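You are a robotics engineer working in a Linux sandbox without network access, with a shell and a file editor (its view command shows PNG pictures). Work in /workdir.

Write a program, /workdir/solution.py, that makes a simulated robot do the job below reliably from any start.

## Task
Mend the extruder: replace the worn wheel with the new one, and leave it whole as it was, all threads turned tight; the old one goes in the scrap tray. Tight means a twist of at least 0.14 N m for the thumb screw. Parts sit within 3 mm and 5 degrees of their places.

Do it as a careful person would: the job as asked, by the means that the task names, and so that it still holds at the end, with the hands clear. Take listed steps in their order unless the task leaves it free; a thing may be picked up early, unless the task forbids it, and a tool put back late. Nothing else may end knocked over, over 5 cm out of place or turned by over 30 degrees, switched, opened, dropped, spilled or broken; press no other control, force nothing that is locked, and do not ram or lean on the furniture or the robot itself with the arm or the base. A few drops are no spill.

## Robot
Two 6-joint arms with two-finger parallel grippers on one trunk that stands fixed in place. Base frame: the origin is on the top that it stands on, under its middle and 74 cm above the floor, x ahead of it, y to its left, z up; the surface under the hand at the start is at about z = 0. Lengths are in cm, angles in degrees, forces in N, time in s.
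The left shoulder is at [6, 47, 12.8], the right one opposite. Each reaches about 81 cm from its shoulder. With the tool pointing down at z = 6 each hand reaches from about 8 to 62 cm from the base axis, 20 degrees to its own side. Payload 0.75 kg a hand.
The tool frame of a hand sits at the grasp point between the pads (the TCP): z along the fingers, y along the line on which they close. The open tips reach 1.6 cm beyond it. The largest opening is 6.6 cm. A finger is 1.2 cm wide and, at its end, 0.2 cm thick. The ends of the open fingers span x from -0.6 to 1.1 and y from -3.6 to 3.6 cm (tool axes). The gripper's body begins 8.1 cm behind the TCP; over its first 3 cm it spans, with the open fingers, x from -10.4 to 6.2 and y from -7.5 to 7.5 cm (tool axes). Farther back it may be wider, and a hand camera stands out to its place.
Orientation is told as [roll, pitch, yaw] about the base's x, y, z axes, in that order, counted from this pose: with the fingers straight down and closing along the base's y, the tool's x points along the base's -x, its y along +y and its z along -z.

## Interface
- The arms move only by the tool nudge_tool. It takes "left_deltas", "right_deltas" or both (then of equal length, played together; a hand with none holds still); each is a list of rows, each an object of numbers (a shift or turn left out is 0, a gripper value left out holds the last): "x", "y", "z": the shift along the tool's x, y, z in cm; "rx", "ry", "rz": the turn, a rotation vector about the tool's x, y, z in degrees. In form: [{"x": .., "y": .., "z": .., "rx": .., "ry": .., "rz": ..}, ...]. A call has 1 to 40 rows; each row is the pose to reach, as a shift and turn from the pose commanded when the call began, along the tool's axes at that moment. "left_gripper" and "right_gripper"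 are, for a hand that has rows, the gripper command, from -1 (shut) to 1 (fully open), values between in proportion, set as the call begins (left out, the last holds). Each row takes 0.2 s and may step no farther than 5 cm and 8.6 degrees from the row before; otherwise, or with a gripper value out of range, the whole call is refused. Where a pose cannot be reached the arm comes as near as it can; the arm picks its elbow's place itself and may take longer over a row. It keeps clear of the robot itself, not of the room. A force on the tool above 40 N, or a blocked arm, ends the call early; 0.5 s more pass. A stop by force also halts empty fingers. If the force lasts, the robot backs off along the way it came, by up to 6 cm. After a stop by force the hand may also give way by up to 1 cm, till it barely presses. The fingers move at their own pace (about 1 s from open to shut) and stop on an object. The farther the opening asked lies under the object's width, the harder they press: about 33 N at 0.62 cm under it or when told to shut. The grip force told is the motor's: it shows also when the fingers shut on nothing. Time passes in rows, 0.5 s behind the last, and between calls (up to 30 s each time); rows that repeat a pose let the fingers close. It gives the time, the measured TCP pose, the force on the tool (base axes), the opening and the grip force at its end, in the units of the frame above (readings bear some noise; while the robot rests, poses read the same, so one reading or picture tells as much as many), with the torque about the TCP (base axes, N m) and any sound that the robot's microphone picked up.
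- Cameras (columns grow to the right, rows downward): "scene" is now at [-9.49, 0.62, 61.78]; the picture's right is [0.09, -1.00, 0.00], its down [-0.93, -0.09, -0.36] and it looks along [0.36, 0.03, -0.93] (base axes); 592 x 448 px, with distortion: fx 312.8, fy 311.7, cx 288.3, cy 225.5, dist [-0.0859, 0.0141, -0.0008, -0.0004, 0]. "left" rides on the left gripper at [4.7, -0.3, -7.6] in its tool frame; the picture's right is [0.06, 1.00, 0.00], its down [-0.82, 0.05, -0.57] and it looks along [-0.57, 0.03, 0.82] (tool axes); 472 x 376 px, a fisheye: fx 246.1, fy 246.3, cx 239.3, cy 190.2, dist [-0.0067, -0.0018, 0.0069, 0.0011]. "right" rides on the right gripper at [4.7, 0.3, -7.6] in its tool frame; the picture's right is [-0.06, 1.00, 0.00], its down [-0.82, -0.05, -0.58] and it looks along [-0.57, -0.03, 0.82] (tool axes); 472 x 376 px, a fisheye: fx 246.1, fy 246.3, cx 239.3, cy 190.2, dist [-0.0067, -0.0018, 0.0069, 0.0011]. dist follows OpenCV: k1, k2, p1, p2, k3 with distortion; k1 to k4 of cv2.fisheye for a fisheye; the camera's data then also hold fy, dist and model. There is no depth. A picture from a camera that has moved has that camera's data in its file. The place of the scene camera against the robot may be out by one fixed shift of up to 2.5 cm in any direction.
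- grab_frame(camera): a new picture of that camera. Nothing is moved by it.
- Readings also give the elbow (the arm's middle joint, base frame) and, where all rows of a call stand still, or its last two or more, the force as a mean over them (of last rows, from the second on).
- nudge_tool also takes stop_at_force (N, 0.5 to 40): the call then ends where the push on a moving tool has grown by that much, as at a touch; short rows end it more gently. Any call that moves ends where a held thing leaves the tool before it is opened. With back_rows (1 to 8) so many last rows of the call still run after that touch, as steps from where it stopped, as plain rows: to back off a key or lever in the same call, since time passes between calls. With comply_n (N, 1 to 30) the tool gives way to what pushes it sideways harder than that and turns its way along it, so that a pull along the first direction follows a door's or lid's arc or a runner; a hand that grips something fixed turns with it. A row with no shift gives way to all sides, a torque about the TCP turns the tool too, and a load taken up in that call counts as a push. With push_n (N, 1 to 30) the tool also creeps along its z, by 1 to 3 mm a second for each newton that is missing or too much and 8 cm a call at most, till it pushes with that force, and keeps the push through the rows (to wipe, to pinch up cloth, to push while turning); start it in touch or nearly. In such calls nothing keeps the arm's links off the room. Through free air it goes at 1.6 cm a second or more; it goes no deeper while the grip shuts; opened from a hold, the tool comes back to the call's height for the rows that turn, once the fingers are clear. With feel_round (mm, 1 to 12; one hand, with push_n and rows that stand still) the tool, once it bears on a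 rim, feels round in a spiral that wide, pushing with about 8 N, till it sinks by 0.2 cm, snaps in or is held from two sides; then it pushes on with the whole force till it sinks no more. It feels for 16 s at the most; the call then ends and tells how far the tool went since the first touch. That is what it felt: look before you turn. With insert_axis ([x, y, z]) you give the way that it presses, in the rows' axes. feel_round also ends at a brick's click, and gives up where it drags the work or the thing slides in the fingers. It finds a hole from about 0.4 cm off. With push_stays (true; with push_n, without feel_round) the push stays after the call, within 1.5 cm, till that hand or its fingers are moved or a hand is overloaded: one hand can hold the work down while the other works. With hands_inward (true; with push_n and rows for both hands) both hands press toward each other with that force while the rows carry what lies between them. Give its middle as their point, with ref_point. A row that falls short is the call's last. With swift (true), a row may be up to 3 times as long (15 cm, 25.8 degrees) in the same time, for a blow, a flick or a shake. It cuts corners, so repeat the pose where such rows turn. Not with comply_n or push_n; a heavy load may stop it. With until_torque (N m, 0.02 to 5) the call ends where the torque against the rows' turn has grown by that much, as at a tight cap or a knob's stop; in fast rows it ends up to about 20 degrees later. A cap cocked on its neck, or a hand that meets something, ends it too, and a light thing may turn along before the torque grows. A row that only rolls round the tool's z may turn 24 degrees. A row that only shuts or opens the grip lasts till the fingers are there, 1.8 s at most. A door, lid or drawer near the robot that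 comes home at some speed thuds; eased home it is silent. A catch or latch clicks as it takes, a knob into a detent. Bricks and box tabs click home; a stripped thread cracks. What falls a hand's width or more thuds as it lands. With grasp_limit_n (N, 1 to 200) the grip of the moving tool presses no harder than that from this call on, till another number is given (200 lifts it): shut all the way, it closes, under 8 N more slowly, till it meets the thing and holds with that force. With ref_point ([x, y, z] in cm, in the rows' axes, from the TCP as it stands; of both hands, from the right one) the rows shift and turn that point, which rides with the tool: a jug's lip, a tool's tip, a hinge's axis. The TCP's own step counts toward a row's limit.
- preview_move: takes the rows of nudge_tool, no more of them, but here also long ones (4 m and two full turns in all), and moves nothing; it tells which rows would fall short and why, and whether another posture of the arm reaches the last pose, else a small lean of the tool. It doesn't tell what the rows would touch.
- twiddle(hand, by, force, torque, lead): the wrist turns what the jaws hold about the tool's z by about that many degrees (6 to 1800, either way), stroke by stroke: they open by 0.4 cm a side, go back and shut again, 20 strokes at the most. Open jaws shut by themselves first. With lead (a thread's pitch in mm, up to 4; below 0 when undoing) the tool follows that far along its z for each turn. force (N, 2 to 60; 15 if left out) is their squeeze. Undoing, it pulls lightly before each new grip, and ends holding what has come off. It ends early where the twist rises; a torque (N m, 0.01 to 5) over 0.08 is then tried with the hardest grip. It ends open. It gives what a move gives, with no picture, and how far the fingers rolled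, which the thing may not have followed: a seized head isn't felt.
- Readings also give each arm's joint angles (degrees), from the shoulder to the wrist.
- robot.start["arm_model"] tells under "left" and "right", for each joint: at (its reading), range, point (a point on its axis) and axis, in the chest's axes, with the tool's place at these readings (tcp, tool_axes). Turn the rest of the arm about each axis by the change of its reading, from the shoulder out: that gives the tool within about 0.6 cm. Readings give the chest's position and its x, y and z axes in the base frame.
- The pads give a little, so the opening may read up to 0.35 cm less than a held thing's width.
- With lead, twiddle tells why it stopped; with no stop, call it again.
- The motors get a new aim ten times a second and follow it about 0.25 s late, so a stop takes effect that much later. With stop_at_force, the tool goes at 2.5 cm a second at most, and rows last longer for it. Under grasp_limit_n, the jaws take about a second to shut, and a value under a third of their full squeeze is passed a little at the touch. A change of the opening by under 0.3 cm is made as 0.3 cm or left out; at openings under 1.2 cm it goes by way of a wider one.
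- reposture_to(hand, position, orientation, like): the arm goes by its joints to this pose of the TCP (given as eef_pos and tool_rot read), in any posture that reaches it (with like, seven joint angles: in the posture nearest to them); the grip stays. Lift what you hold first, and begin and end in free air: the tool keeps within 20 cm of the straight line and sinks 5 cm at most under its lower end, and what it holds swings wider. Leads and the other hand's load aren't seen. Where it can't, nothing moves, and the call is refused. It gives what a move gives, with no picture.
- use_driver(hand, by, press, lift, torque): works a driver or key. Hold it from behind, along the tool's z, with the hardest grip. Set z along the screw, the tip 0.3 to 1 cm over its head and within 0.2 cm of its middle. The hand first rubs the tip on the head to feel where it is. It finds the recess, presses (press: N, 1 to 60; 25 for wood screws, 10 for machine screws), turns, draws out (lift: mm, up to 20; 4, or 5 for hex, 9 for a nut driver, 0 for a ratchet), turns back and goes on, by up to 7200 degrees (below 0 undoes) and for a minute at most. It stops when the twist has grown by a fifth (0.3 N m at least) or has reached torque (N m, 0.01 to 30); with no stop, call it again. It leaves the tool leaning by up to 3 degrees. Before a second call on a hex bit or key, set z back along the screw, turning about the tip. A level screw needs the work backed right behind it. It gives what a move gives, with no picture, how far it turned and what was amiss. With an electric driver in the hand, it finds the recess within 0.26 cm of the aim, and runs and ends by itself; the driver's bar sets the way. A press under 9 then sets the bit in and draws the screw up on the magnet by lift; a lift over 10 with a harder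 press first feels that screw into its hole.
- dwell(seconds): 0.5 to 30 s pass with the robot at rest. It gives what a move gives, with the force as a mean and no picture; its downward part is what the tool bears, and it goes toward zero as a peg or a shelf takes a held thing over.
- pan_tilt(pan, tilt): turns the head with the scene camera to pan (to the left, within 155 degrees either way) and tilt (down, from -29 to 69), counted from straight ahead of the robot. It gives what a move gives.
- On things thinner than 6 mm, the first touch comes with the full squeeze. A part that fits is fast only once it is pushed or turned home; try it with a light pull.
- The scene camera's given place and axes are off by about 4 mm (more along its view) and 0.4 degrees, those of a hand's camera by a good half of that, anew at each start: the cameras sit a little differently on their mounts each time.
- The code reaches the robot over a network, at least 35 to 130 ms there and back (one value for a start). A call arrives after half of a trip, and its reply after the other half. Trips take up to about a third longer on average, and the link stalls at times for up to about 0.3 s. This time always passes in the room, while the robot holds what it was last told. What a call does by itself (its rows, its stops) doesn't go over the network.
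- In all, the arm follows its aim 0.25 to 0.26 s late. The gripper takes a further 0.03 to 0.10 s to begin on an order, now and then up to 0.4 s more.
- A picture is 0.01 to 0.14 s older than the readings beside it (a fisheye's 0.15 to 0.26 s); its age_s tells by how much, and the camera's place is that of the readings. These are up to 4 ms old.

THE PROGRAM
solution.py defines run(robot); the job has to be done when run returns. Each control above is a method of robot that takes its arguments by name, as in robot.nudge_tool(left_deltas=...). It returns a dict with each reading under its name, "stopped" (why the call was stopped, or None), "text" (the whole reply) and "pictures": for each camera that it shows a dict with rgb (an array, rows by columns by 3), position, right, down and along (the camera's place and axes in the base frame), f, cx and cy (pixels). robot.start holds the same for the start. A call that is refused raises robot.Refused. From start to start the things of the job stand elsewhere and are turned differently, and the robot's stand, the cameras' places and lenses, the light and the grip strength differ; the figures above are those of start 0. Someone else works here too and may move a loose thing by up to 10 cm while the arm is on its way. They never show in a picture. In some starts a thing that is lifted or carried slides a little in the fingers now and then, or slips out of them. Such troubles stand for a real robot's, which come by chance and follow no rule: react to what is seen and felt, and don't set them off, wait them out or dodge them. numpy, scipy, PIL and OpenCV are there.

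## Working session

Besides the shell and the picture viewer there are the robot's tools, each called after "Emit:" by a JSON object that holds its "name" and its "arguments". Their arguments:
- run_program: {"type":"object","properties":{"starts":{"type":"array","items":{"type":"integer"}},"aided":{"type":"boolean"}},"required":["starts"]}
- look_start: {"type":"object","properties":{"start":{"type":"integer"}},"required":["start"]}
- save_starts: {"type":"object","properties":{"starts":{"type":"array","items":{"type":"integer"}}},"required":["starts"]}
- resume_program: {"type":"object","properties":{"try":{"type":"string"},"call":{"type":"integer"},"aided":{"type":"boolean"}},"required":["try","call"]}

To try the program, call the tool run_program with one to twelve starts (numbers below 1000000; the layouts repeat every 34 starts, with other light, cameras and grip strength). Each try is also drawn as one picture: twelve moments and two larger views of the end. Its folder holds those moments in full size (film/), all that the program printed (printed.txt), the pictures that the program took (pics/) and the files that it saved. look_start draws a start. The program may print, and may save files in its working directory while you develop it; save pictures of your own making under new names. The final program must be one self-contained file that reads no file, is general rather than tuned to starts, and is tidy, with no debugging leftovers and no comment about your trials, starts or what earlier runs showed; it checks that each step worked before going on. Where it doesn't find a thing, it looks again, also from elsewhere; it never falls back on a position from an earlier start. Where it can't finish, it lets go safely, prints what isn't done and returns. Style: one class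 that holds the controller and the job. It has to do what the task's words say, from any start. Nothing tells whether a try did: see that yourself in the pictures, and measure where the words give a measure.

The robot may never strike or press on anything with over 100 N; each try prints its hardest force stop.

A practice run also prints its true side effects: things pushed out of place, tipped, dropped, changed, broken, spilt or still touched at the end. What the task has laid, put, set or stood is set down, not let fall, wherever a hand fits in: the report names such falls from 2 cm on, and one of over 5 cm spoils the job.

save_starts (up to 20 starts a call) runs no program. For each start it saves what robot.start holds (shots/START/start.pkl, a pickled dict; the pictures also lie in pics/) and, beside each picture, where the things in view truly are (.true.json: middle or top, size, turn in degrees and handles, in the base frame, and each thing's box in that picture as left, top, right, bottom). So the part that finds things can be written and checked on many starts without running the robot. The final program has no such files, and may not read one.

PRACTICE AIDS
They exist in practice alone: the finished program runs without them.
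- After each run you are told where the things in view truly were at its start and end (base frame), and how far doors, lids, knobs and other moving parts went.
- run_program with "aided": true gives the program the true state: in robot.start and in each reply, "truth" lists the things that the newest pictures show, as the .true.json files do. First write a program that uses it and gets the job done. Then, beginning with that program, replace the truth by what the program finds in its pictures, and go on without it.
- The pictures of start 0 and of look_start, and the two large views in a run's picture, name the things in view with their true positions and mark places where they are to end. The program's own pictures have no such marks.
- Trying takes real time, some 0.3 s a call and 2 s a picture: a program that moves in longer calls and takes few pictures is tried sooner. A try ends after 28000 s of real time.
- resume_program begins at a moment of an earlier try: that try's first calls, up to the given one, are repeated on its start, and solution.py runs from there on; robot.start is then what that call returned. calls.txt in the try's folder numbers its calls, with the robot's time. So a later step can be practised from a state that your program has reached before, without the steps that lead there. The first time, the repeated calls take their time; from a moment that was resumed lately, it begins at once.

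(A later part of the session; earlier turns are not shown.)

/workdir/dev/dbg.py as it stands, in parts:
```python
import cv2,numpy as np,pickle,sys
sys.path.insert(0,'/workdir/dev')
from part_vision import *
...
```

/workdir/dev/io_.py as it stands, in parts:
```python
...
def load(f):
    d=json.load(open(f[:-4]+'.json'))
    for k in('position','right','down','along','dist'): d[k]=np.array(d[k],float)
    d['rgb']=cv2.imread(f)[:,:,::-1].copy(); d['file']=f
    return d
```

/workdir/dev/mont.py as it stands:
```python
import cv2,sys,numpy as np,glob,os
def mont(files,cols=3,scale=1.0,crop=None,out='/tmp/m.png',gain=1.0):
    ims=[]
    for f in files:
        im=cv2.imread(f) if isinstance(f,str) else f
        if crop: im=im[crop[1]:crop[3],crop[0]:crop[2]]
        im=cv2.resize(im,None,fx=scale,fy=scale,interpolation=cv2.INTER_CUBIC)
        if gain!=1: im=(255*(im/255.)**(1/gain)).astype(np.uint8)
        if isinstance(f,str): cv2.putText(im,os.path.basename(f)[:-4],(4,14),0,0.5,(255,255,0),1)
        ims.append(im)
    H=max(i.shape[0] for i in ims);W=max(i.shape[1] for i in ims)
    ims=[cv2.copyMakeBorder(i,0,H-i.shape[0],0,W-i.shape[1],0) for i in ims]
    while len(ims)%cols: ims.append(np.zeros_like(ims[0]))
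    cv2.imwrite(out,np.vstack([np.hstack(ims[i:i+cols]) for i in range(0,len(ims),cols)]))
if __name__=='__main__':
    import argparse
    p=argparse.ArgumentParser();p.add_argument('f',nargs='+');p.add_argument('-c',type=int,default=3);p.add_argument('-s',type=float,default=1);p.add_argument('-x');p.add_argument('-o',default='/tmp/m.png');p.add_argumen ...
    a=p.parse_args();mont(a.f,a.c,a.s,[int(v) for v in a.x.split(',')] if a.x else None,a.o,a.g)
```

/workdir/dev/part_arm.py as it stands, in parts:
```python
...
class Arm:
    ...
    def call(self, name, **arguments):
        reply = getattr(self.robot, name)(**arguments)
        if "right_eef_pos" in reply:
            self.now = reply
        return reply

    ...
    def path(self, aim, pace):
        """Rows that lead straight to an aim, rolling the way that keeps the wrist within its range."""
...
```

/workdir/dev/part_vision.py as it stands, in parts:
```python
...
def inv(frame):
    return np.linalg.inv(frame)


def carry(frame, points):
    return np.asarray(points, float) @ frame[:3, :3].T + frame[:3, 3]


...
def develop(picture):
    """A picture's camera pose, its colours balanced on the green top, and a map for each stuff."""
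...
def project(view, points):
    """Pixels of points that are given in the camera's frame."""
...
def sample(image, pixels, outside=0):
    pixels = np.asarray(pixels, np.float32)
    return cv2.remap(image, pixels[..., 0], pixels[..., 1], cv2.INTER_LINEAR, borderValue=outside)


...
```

```bash
cd /workdir; python3 - <<'EOF'
import glob,json
import numpy as np
for f in sorted(glob.glob('runs/0*/pics/*right.json')):
    j=json.load(open(f))
    if j['along'][0]<-.35: print(f,np.round(j['position'],1),np.round(j['along'],2))
EOF
ls runs/020_start1/film; python3 dev/mont.py shots/1/pics/*scene.png shots/31/pics/*scene.png shots/33/pics/*scene.png shots/17/pics/*scene.png -c 2 -s 1.3 -g 1.4
```

```text
runs/004_start1/pics/013_right.json [ 16.1 -11.6  27.4] [-0.37  0.42 -0.83]
runs/004_start1/pics/016_right.json [17.7 -8.3 27.4] [-0.57  0.03 -0.82]
runs/007_start1/pics/032_right.json [14.9 -7.  19.3] [-0.37 -0.46 -0.81]
runs/007_start1/pics/038_right.json [14.9 -7.1 19.4] [-0.38 -0.46 -0.8 ]
runs/007_start1/pics/044_right.json [14.9 -7.1 19.5] [-0.38 -0.46 -0.81]
runs/007_start1/pics/051_right.json [14.8 -7.2 19.7] [-0.38 -0.46 -0.8 ]
runs/007_start1/pics/057_right.json [14.8 -7.2 19.8] [-0.38 -0.46 -0.81]
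runs/007_start1/pics/064_right.json [14.8 -7.2 19.9] [-0.37 -0.46 -0.8 ]
runs/007_start1/pics/068_right.json [14.5 -7.1 22.3] [-0.38 -0.48 -0.79]
runs/008_start1/pics/066_right.json [14.8 -7.2 19.9] [-0.37 -0.46 -0.8 ]
runs/010_start1/pics/170_right.json [16.1 -6.6 19.8] [-0.61  0.03 -0.79]
runs/010_start1/pics/212_right.json [16.1 -6.7 19.4] [-0.6   0.04 -0.8 ]
runs/010_start1/pics/218_right.json [ 14.9 -10.2  18.9] [-0.4   0.42 -0.82]
runs/010_start1/pics/232_right.json [ 15.1 -14.7  19. ] [-0.37  0.57 -0.74]
runs/011_start1/pics/234_right.json [ 15.1 -14.7  19. ] [-0.37  0.57 -0.74]
runs/020_start1/pics/580_right.json [16.3 -9.  19.1] [-0.56 -0.25 -0.79]
runs/021_start1/pics/582_right.json [16.3 -9.  19.1] [-0.56 -0.25 -0.79]
runs/021_start1/pics/584_right.json [16.3 -8.9 19.1] [-0.55 -0.26 -0.79]
runs/021_start1/pics/586_right.json [16.4 -9.1 19.1] [-0.57 -0.23 -0.79]
runs/021_start1/pics/588_right.json [16.5 -9.4 19.1] [-0.58 -0.19 -0.79]
runs/021_start1/pics/590_right.json [16.6 -9.8 19.1] [-0.6  -0.15 -0.79]
runs/021_start1/pics/592_right.json [ 16.7 -10.1  19. ] [-0.61 -0.12 -0.79]
runs/021_start1/pics/594_right.json [ 16.8 -10.4  19.1] [-0.62 -0.08 -0.78]
runs/021_start1/pics/596_right.json [ 16.8 -10.7  19. ] [-0.62 -0.04 -0.78]
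runs/021_start1/pics/598_right.json [ 16.8 -11.   19. ] [-0.62 -0.   -0.78]
runs/021_start1/pics/600_right.json [ 16.8 -11.3  19. ] [-0.62  0.04 -0.78]
runs/021_start1/pics/602_right.json [ 16.8 -11.6  19. ] [-0.62  0.08 -0.78]
runs/021_start1/pics/604_right.json [ 16.7 -12.   19. ] [-0.62  0.12 -0.78]
runs/021_start1/pics/606_right.json [ 16.6 -12.3  19. ] [-0.61  0.16 -0.78]
runs/021_start1/pics/608_right.json [ 16.6 -12.6  19. ] [-0.6   0.2  -0.78]
runs/021_start1/pics/610_right.json [ 16.5 -12.9  19. ] [-0.58  0.23 -0.78]
runs/021_start1/pics/612_right.json [ 16.3 -13.2  19. ] [-0.57  0.27 -0.78]
runs/021_start1/pics/614_right.json [ 16.2 -13.5  19. ] [-0.55  0.3  -0.78]
runs/021_start1/pics/617_right.json [ 16.  -13.8  19. ] [-0.52  0.34 -0.78]
runs/021_start1/pics/619_right.json [ 15.8 -14.   19. ] [-0.5   0.37 -0.78]
runs/021_start1/pics/621_right.json [ 15.6 -14.3  19. ] [-0.48  0.4  -0.78]
runs/021_start1/pics/623_right.json [ 15.4 -14.5  19. ] [-0.45  0.43 -0.78]
runs/021_start1/pics/625_right.json [ 15.2 -14.8  19. ] [-0.42  0.46 -0.78]
runs/021_start1/pics/627_right.json [ 14.9 -14.9  19.1] [-0.39  0.48 -0.78]
runs/021_start1/pics/629_right.json [ 14.6 -15.2  19.1] [-0.35  0.5  -0.79]
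runs/022_start1/pics/583_right.json [16.3 -9.  19.1] [-0.56 -0.25 -0.79]
runs/022_start1/pics/601_right.json [ 16.9 -10.4  19.2] [-0.62 -0.08 -0.78]
runs/022_start1/pics/607_right.json [ 16.8 -10.2  19.2] [-0.61 -0.1  -0.78]
runs/022_start1/pics/615_right.json [ 16.8 -10.3  19.1] [-0.62 -0.08 -0.78]
runs/022_start1/pics/621_right.json [ 16.8 -10.4  19.2] [-0.62 -0.08 -0.78]
runs/022_start1/pics/635_right.json [ 17.2 -11.2  19.2] [-0.62  0.03 -0.78]
runs/022_start1/pics/642_right.json [ 17.  -11.3  19.1] [-0.63  0.03 -0.78]
runs/022_start1/pics/648_right.json [ 16.5 -13.2  19.1] [-0.57  0.26 -0.78]
runs/022_start1/pics/662_right.json [ 16.6 -12.7  18.8] [-0.59  0.21 -0.78]
runs/022_start1/pics/670_right.json [ 16.9 -10.3  18.9] [-0.62 -0.09 -0.78]
runs/022_start1/pics/678_right.json [ 16.7 -10.2  18.9] [-0.62 -0.1  -0.78]
runs/022_start1/pics/685_right.json [ 16.8 -10.2  18.9] [-0.62 -0.1  -0.78]
runs/022_start1/pics/693_right.json [ 16.8 -10.4  18.9] [-0.62 -0.08 -0.78]
runs/022_start1/pics/699_right.json [ 16.9 -10.4  19. ] [-0.61 -0.08 -0.79]
runs/022_start1/pics/707_right.json [ 16.8 -10.4  19. ] [-0.61 -0.07 -0.79]
runs/022_start1/pics/721_right.json [ 15.9 -13.9  18.8] [-0.51  0.36 -0.78]
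runs/023_start1/pics/584_right.json [15.3 -7.6 18.9] [-0.44 -0.41 -0.8 ]
runs/023_start1/pics/586_right.json [15.5 -7.8 18.9] [-0.46 -0.39 -0.8 ]
runs/023_start1/pics/588_right.json [15.7 -8.  18.9] [-0.48 -0.37 -0.8 ]
runs/023_start1/pics/590_right.json [15.8 -8.1 18.9] [-0.5  -0.35 -0.79]
runs/023_start1/pics/592_right.json [16.  -8.3 18.9] [-0.52 -0.32 -0.79]
runs/023_start1/pics/594_right.json [16.2 -8.5 18.8] [-0.53 -0.3  -0.79]
runs/023_start1/pics/596_right.json [16.3 -8.7 18.8] [-0.55 -0.28 -0.79]
runs/023_start1/pics/598_right.json [16.4 -8.9 18.8] [-0.56 -0.25 -0.79]
runs/023_start1/pics/600_right.json [16.5 -9.2 18.8] [-0.58 -0.22 -0.79]
runs/023_start1/pics/602_right.json [16.6 -9.4 18.8] [-0.59 -0.2  -0.78]
runs/023_start1/pics/604_right.json [16.6 -9.6 18.8] [-0.6  -0.17 -0.78]
runs/023_start1/pics/606_right.json [16.8 -9.9 18.8] [-0.61 -0.14 -0.78]
runs/023_start1/pics/608_right.json [ 16.8 -10.1  18.8] [-0.61 -0.11 -0.78]
runs/023_start1/pics/610_right.json [ 16.8 -10.3  18.8] [-0.62 -0.08 -0.78]
runs/023_start1/pics/612_right.json [ 16.9 -10.6  18.8] [-0.62 -0.05 -0.78]
runs/023_start1/pics/614_right.json [ 16.9 -10.8  18.7] [-0.63 -0.02 -0.78]
runs/023_start1/pics/616_right.json [ 16.9 -11.   18.7] [-0.63  0.01 -0.78]
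runs/023_start1/pics/618_right.json [ 16.9 -11.3  18.7] [-0.63  0.04 -0.78]
runs/023_start1/pics/620_right.json [ 16.9 -11.6  18.7] [-0.62  0.07 -0.78]
runs/023_start1/pics/622_right.json [ 16.9 -11.8  18.7] [-0.62  0.1  -0.78]
runs/023_start1/pics/624_right.json [ 16.8 -12.   18.7] [-0.62  0.13 -0.78]
runs/023_start1/pics/626_right.json [ 16.7 -12.3  18.7] [-0.61  0.16 -0.78]
runs/023_start1/pics/628_right.json [ 16.7 -12.5  18.7] [-0.6   0.18 -0.78]
runs/023_start1/pics/630_right.json [ 16.6 -12.7  18.7] [-0.59  0.21 -0.78]
runs/023_start1/pics/632_right.json [ 16.5 -13.   18.7] [-0.58  0.24 -0.78]
runs/023_start1/pics/634_right.json [ 16.3 -13.2  18.7] [-0.56  0.27 -0.78]
runs/023_start1/pics/637_right.json [ 16.2 -13.4  18.8] [-0.55  0.3  -0.78]
runs/023_start1/pics/639_right.json [ 16.1 -13.6  18.8] [-0.54  0.32 -0.78]
runs/023_start1/pics/641_right.json [ 15.9 -13.8  18.7] [-0.52  0.35 -0.78]
runs/023_start1/pics/643_right.json [ 15.8 -14.   18.7] [-0.5   0.37 -0.78]
runs/023_start1/pics/645_right.json [ 15.6 -14.2  18.8] [-0.48  0.39 -0.78]
runs/023_start1/pics/647_right.json [ 15.5 -14.4  18.8] [-0.46  0.42 -0.78]
runs/023_start1/pics/649_right.json [ 15.3 -14.5  18.8] [-0.44  0.44 -0.78]
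runs/023_start1/pics/651_right.json [ 15.1 -14.7  18.8] [-0.42  0.46 -0.79]
runs/023_start1/pics/653_right.json [ 14.9 -14.8  18.8] [-0.39  0.48 -0.79]
runs/023_start1/pics/655_right.json [ 14.7 -15.   18.8] [-0.37  0.49 -0.79]
runs/024_start1/pics/589_right.json [15.4 -7.7 19. ] [-0.45 -0.41 -0.8 ]
runs/024_start1/pics/591_right.json [15.6 -8.  19. ] [-0.48 -0.38 -0.79]
runs/024_start1/pics/593_right.json [15.8 -8.2 19. ] [-0.5  -0.35 -0.79]
runs/024_start1/pics/595_right.json [16.  -8.5 19. ] [-0.52 -0.32 -0.79]
runs/024_start1/pics/597_right.json [16.2 -8.7 19. ] [-0.55 -0.28 -0.79]
runs/024_start1/pics/599_right.json [16.3 -9.  19. ] [-0.56 -0.25 -0.79]
runs/024_start1/pics/601_right.json [16.4 -9.3 19. ] [-0.58 -0.22 -0.79]
runs/024_start1/pics/603_right.json [16.5 -9.6 19. ] [-0.59 -0.18 -0.79]
runs/024_start1/pics/605_right.json [16.6 -9.9 19. ] [-0.61 -0.14 -0.78]
runs/024_start1/pics/607_right.json [ 16.7 -10.2  18.9] [-0.61 -0.1  -0.78]
runs/024_start1/pics/609_right.json [ 16.7 -10.5  18.9] [-0.62 -0.06 -0.78]
runs/024_start1/pics/611_right.json [ 16.8 -10.8  18.9] [-0.62 -0.02 -0.78]
runs/024_start1/pics/613_right.json [ 16.7 -11.2  19. ] [-0.62  0.02 -0.78]
runs/024_start1/pics/615_right.json [ 16.7 -11.5  18.9] [-0.62  0.05 -0.78]
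runs/024_start1/pics/617_right.json [ 16.7 -11.8  18.9] [-0.62  0.1  -0.78]
runs/024_start1/pics/619_right.json [ 16.7 -12.2  19. ] [-0.61  0.14 -0.78]
runs/024_start1/pics/621_right.json [ 16.6 -12.5  19. ] [-0.6   0.18 -0.78]
runs/024_start1/pics/623_right.json [ 16.5 -12.8  19. ] [-0.59  0.22 -0.78]
runs/024_start1/pics/625_right.json [ 16.3 -13.1  19. ] [-0.57  0.25 -0.78]
runs/024_start1/pics/627_right.json [ 16.2 -13.3  19. ] [-0.56  0.29 -0.78]
runs/024_start1/pics/629_right.json [ 16.  -13.6  19. ] [-0.54  0.32 -0.78]
runs/024_start1/pics/631_right.json [ 15.8 -13.9  19. ] [-0.51  0.36 -0.78]
runs/024_start1/pics/633_right.json [ 15.6 -14.2  19. ] [-0.48  0.39 -0.78]
runs/024_start1/pics/636_right.json [ 15.4 -14.4  19. ] [-0.46  0.42 -0.78]
runs/024_start1/pics/638_right.json [ 15.2 -14.6  19.1] [-0.43  0.45 -0.78]
runs/024_start1/pics/649_right.json [15.3 -7.7 19. ] [-0.44 -0.41 -0.8 ]
runs/024_start1/pics/651_right.json [15.5 -7.9 19. ] [-0.47 -0.38 -0.8 ]
runs/024_start1/pics/653_right.json [15.7 -8.1 19. ] [-0.49 -0.35 -0.79]
runs/024_start1/pics/655_right.json [15.9 -8.4 19. ] [-0.52 -0.32 -0.79]
runs/024_start1/pics/657_right.json [16.1 -8.7 19. ] [-0.54 -0.29 -0.79]
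runs/024_start1/pics/659_right.json [16.3 -9.  19. ] [-0.56 -0.25 -0.79]
runs/024_start1/pics/661_right.json [16.4 -9.3 19. ] [-0.58 -0.21 -0.79]
runs/024_start1/pics/663_right.json [16.5 -9.6 19. ] [-0.59 -0.18 -0.79]
runs/024_start1/pics/665_right.json [16.6 -9.9 19. ] [-0.6  -0.14 -0.79]
runs/024_start1/pics/667_right.json [ 16.7 -10.2  19. ] [-0.61 -0.1  -0.79]
runs/024_start1/pics/669_right.json [ 16.8 -10.5  19. ] [-0.62 -0.07 -0.78]
runs/024_start1/pics/671_right.json [ 16.8 -10.8  19. ] [-0.62 -0.02 -0.78]
runs/024_start1/pics/673_right.json [ 16.8 -11.2  19. ] [-0.62  0.02 -0.78]
runs/024_start1/pics/675_right.json [ 16.8 -11.5  19. ] [-0.62  0.06 -0.78]
runs/024_start1/pics/677_right.json [ 16.7 -11.8  19. ] [-0.62  0.1  -0.78]
runs/024_start1/pics/687_right.json [15.3 -7.7 19.4] [-0.44 -0.41 -0.8 ]
runs/024_start1/pics/689_right.json [15.5 -8.  19.4] [-0.47 -0.38 -0.8 ]
runs/024_start1/pics/691_right.json [15.7 -8.2 19.4] [-0.49 -0.35 -0.8 ]
runs/024_start1/pics/693_right.json [15.9 -8.4 19.4] [-0.52 -0.32 -0.79]
runs/024_start1/pics/695_right.json [16.  -8.7 19.4] [-0.54 -0.29 -0.79]
runs/024_start1/pics/697_right.json [16.2 -9.  19.4] [-0.56 -0.25 -0.79]
runs/024_start1/pics/699_right.json [16.4 -9.3 19.4] [-0.57 -0.21 -0.79]
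runs/024_start1/pics/701_right.json [16.5 -9.6 19.4] [-0.59 -0.18 -0.79]
runs/024_start1/pics/703_right.json [16.6 -9.9 19.3] [-0.6  -0.14 -0.79]
runs/024_start1/pics/714_right.json [15.2 -7.7 19. ] [-0.43 -0.41 -0.8 ]
runs/024_start1/pics/716_right.json [15.4 -8.  19. ] [-0.46 -0.38 -0.8 ]
runs/024_start1/pics/718_right.json [15.6 -8.2 19. ] [-0.49 -0.35 -0.8 ]
runs/024_start1/pics/720_right.json [15.8 -8.4 19. ] [-0.51 -0.33 -0.8 ]
runs/024_start1/pics/722_right.json [16.  -8.7 18.9] [-0.53 -0.3  -0.79]
runs/024_start1/pics/724_right.json [16.2 -9.  18.9] [-0.55 -0.26 -0.79]
runs/024_start1/pics/726_right.json [16.3 -9.3 18.9] [-0.57 -0.22 -0.79]
runs/024_start1/pics/728_right.json [16.4 -9.6 18.9] [-0.59 -0.18 -0.79]
runs/024_start1/pics/730_right.json [16.5 -9.9 18.9] [-0.6  -0.15 -0.79]
runs/024_start1/pics/732_right.json [ 16.5 -10.2  18.9] [-0.61 -0.11 -0.79]
runs/024_start1/pics/734_right.json [ 16.6 -10.5  18.9] [-0.62 -0.07 -0.78]
runs/024_start1/pics/736_right.json [ 16.6 -10.8  18.8] [-0.62 -0.03 -0.78]
runs/024_start1/pics/738_right.json [ 16.6 -11.2  18.8] [-0.62  0.02 -0.78]
runs/024_start1/pics/740_right.json [ 16.6 -11.5  18.8] [-0.62  0.06 -0.78]
runs/024_start1/pics/742_right.json [ 16.5 -11.8  18.8] [-0.62  0.1  -0.78]
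runs/024_start1/pics/744_right.json [ 16.4 -12.1  18.8] [-0.61  0.14 -0.78]
runs/024_start1/pics/746_right.json [ 16.3 -12.4  18.8] [-0.6   0.17 -0.78]
runs/024_start1/pics/748_right.json [ 16.2 -12.7  18.8] [-0.59  0.21 -0.78]
runs/024_start1/pics/750_right.json [ 16.1 -13.   18.8] [-0.57  0.25 -0.78]
runs/024_start1/pics/753_right.json [ 16.  -13.3  18.8] [-0.55  0.29 -0.78]
runs/024_start1/pics/755_right.json [ 15.9 -13.6  18.8] [-0.53  0.33 -0.78]
runs/024_start1/pics/757_right.json [ 15.7 -13.8  18.9] [-0.51  0.36 -0.78]
runs/024_start1/pics/759_right.json [ 15.5 -14.1  18.9] [-0.49  0.39 -0.78]
runs/024_start1/pics/761_right.json [ 15.3 -14.4  18.9] [-0.46  0.42 -0.78]
runs/024_start1/pics/763_right.json [ 15.1 -14.6  18.9] [-0.42  0.45 -0.79]
runs/024_start1/pics/765_right.json [ 14.8 -14.9  18.9] [-0.39  0.47 -0.79]
runs/024_start1/pics/767_right.json [ 14.6 -15.1  18.9] [-0.36  0.5  -0.79]
00_514s.png
01_514s.png
02_542s.png
03_542s.png
04_542s.png
05_571s.png
06_571s.png
07_606s.png
08_606s.png
09_606s.png
10_624s.png
11_624s.png
```

View /tmp/m.png

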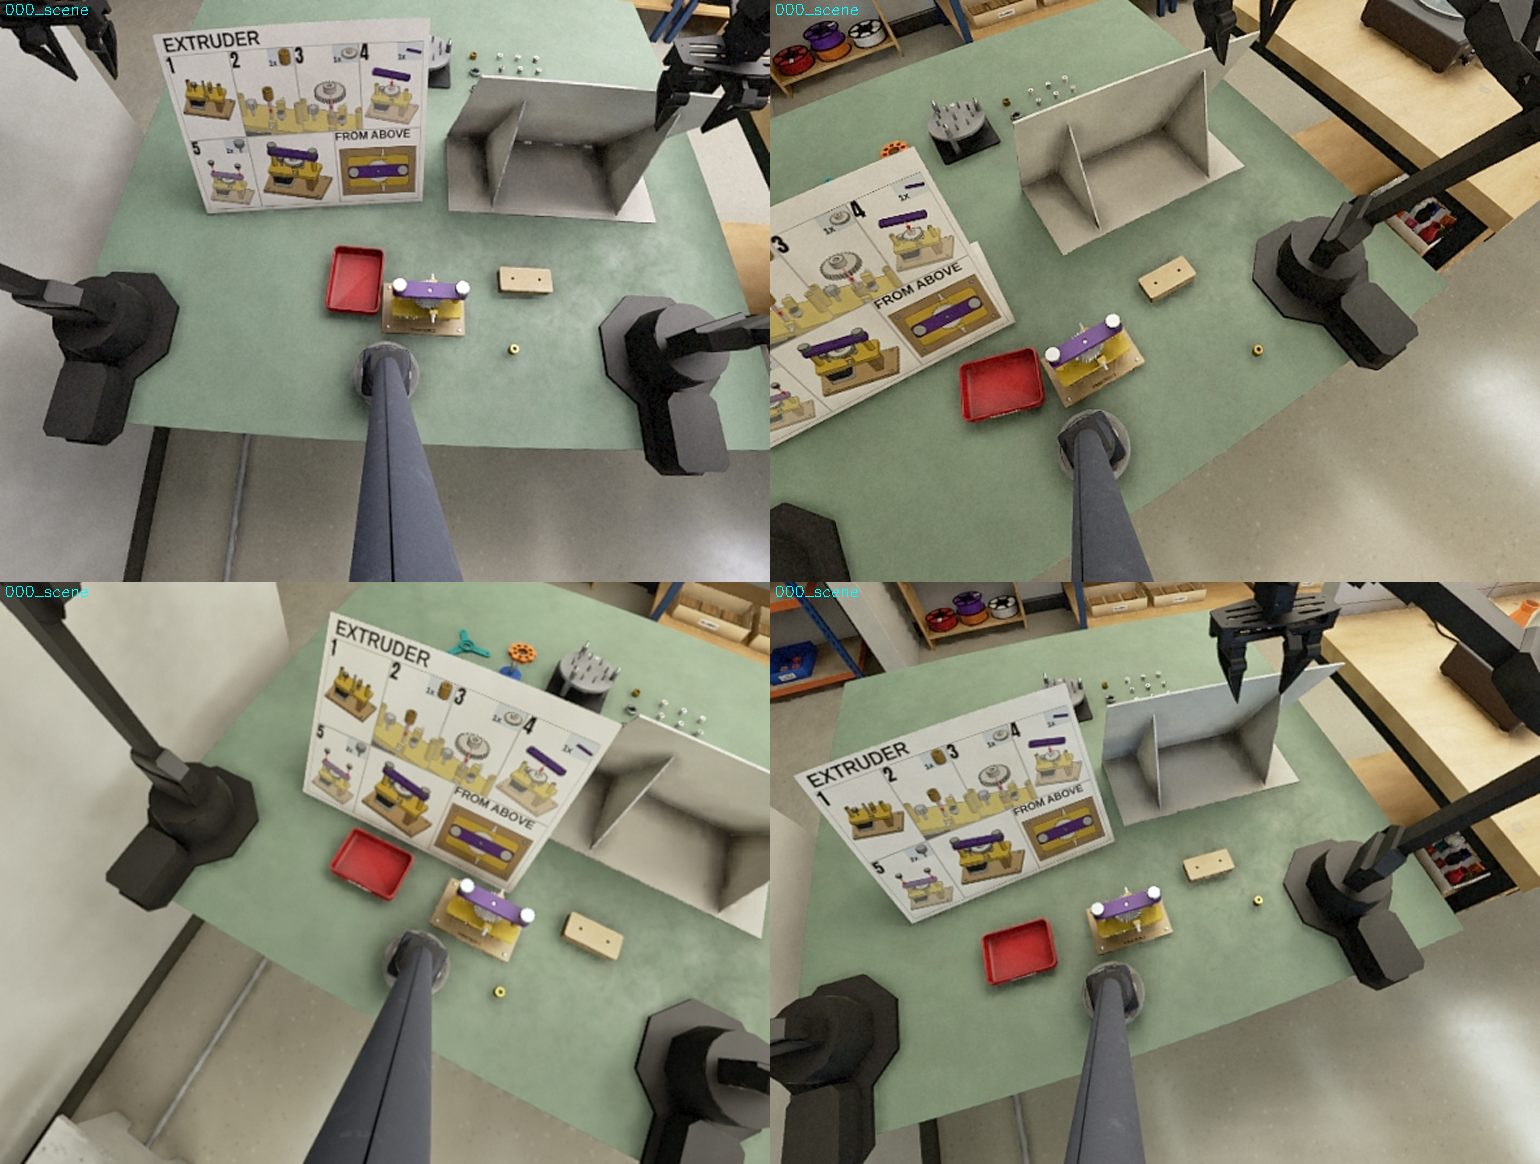

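```bash
cd /workdir; cat > solution.py <<'EOF'
import sys,time; sys.path.insert(0,'/workdir/dev')
from part_arm import *
from devkit import *
def run(robot):
    s=robot.start; print(s['left_eef_pos'],s['right_eef_pos'])
    robot.nudge_tool(left_deltas=[dict(z=-3),dict(z=-6)],right_deltas=[dict(z=-3),dict(z=-6)])
    robot.reposture_to(hand='right',position=[14,-22,24],orientation=[0,0,90])
    robot.pan_tilt(pan=-35,tilt=50); robot.grab_frame(camera='scene')
    robot.reposture_to(hand='right',position=[14,-22,24],orientation=[0,0,180]); robot.grab_frame(camera='scene')
    robot.reposture_to(hand='right',position=[14,-22,24],orientation=[0,0,0]); robot.grab_frame(camera='scene')
    print(robot.reposture_to(hand='right',position=[8,-22,18],orientation=[0,-45,90])['text']); robot.grab_frame(camera='right')
    robot.reposture_to(hand='right',position=[-2,-20,18],orientation=[0,-45,90]); robot.grab_frame(camera='right')
    robot.reposture_to(hand='right',position=[20,-22,18],orientation=[0,-45,90]); robot.grab_frame(camera='right')
EOF
```

```text
(no output)
```

Emit:
{"name": "run_program", "arguments": {"starts": [33], "aided": true}}

```text
start 33: the program ran to its end; ended at 16 s after 14 calls; force stops 0; side effects: none; picture: runs/025_start33/film.png
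truly, at the start (base frame, cm): new wheel middle [2.6, -13.5, 0.8], turned -96.0 degrees; reduction gear middle [12.0, -6.0, 7.8], turned -90.0 degrees; extruder bridge middle [12.0, -6.0, 9.1], turned -90.0 degrees; thumb screw middle [12.0, -1.4, 9.6], turned -90.0 degrees; thumb screw middle [12.0, -10.6, 9.6], turned -90.0 degrees; scrap top [12.0, 14.0, 0.4], turned -90.0 degrees; leaflet middle [42.1, -32.0, 13.3], turned 90.0 degrees; screw block middle [18.0, -24.0, 0.9], turned -90.0 degrees; leaflet middle [28.6, 11.7, 13.3], turned -91.0 degrees; thumb nut middle [64.0, -34.5, 0.7], turned 90.0 degrees; thumb nut middle [64.0, -29.5, 0.7], turned 90.0 degrees
truly, at the end (base frame, cm): new wheel middle [2.6, -13.5, 0.8], turned -96.0 degrees; reduction gear middle [12.0, -6.0, 7.8], turned -90.0 degrees; extruder bridge middle [12.0, -6.0, 9.1], turned -90.0 degrees; thumb screw middle [12.0, -1.4, 9.6], turned -90.0 degrees; thumb screw middle [12.0, -10.6, 9.6], turned -90.0 degrees; scrap top [12.0, 14.0, 0.4], turned -90.0 degrees; screw block middle [18.0, -24.0, 0.9], turned -90.0 degrees; leaflet middle [42.1, -32.0, 13.3], turned 90.0 degrees; leaflet middle [28.6, 11.7, 13.3], turned -91.0 degrees; scrap tray middle [12.0, 14.0, 1.3], turned -90.0 degrees
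[39.72, 47.07, 30.86] [33.05, -39.92, 31.3]
t: 11.6
left_eef_pos: [39.6, 46.91, 37.08]
left_tool_rot: [0.1, 0.1, -0.1]
left_contact_force: [-1.6, 0.3, -1.6]
left_torque: [-0.04, -0.05, -0.02]
left_gripper_width: 6.59
left_grasp_force: 0.0
left_joint angles: [0.2, 2.8, 0.0, 58.2, -0.1, 119.2, 0.0]
left_elbow: [13.4, 47.0, 42.49]
right_eef_pos: [8.07, -21.98, 17.57]
right_tool_rot: [0.5, -43.6, 89.8]
right_contact_force: [1.8, 2.3, 1.5]
right_torque: [-0.15, 0.02, 0.03]
right_gripper_width: 6.59
right_grasp_force: 0.0
right_joint angles: [78.9, -47.3, 0.0, 147.8, 13.3, 37.3, -18.6]
right_elbow: [2.51, -64.69, 37.5]
chest position: [-0.02, -0.0, 12.8]
chest axes: [[1.0, 0.0, 0.0], [0.0, 1.0, 0.0], [0.0, 0.0, 1.0]]
head pan, tilt: [-35.1, 49.9]
```

```bash
cd /workdir; ls runs/025_start33/pics; python3 dev/mont.py runs/025_start33/pics/*.png -c 3 -s 1.1 -g 1.8
```

```text
000_left.json
000_left.png
000_right.json
000_right.png
000_scene.json
000_scene.png
004_scene.json
004_scene.png
006_scene.json
006_scene.png
008_scene.json
008_scene.png
010_right.json
010_right.png
012_right.json
012_right.png
015_right.json
015_right.png
```

View /tmp/m.png

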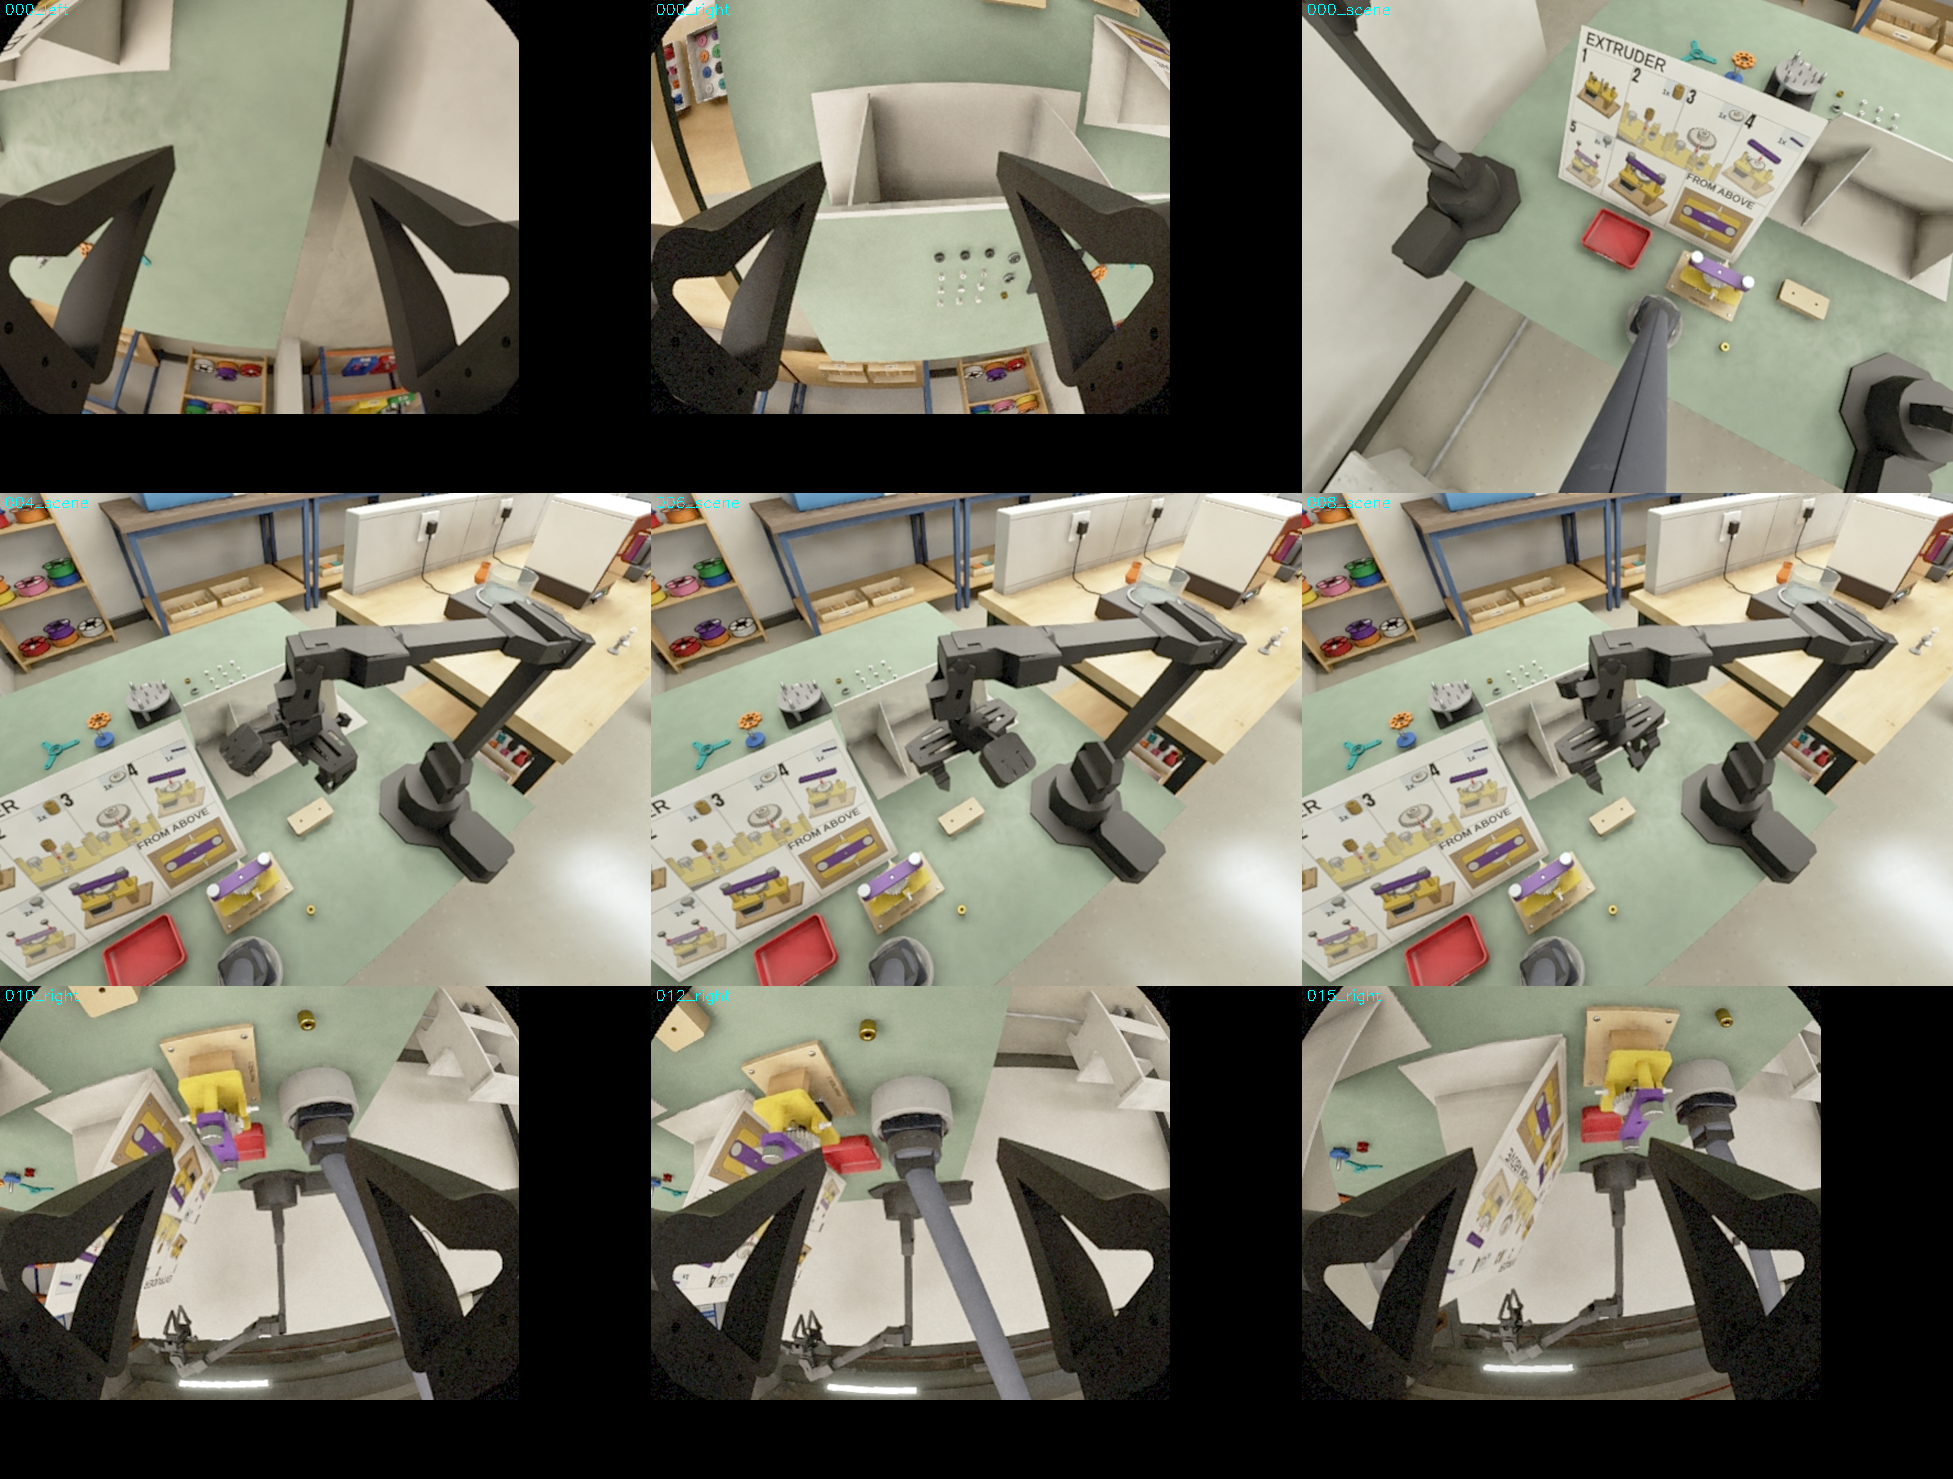

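```bash
cd /workdir/dev; cat > t12.py <<'EOF'
from dbg import *
import json
def load(f):
    j=json.load(open(f+'.json')); j['rgb']=cv2.imread(f+'.png')[:,:,::-1]; return develop(j)
def grid(v,pts,shape,lab):
    px=project(v,carry(inv(v.camera),pts.reshape(-1,3))).reshape(*shape,2)
    im=sample(np.ascontiguousarray(v.lens['rgb'][:,:,::-1]),px); im=(255*(im/255.)**(1/1.6)).astype(np.uint8)
    for k in range(0,shape[0],100): cv2.line(im,(0,k),(shape[1],k),(0,255,255),1); cv2.putText(im,'%d'%lab[0][k],(2,k+12),0,.45,(0,0,255))
    for k in range(0,shape[1],100): cv2.line(im,(k,0),(k,shape[0]),(0,255,255),1); cv2.putText(im,'%d'%lab[1][k],(k+2,30),0,.45,(255,0,0))
    return im
z=np.arange(30,-2,-.05).round(2); x=np.arange(-15,10,.05).round(2)
Z,X=np.meshgrid(z,x,indexing='ij')
a=grid(load('../runs/025_start33/pics/012_right'),np.dstack([X,0*X,Z]),X.shape,(z,x))
x=np.arange(10,35,.05).round(2); Z,X=np.meshgrid(z,x,indexing='ij')
b=grid(load('../runs/025_start33/pics/015_right'),np.dstack([X,0*X-6.5,Z]),X.shape,(z,x))
# hand from the scene camera: plane through tool axis, yaw 90 -> tool x along -y
y=np.arange(-32,-7,.05).round(2); z2=np.arange(50,18,-.05).round(2); Z,Y=np.meshgrid(z2,y,indexing='ij')
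c=grid(load('../runs/025_start33/pics/004_scene'),np.dstack([0*Y+14,Y+1.4,Z]),Y.shape,(z2-23.6,y+22))
mont([a,b,c],3)
EOF
python3 t12.py
```

```text
(no output)
```

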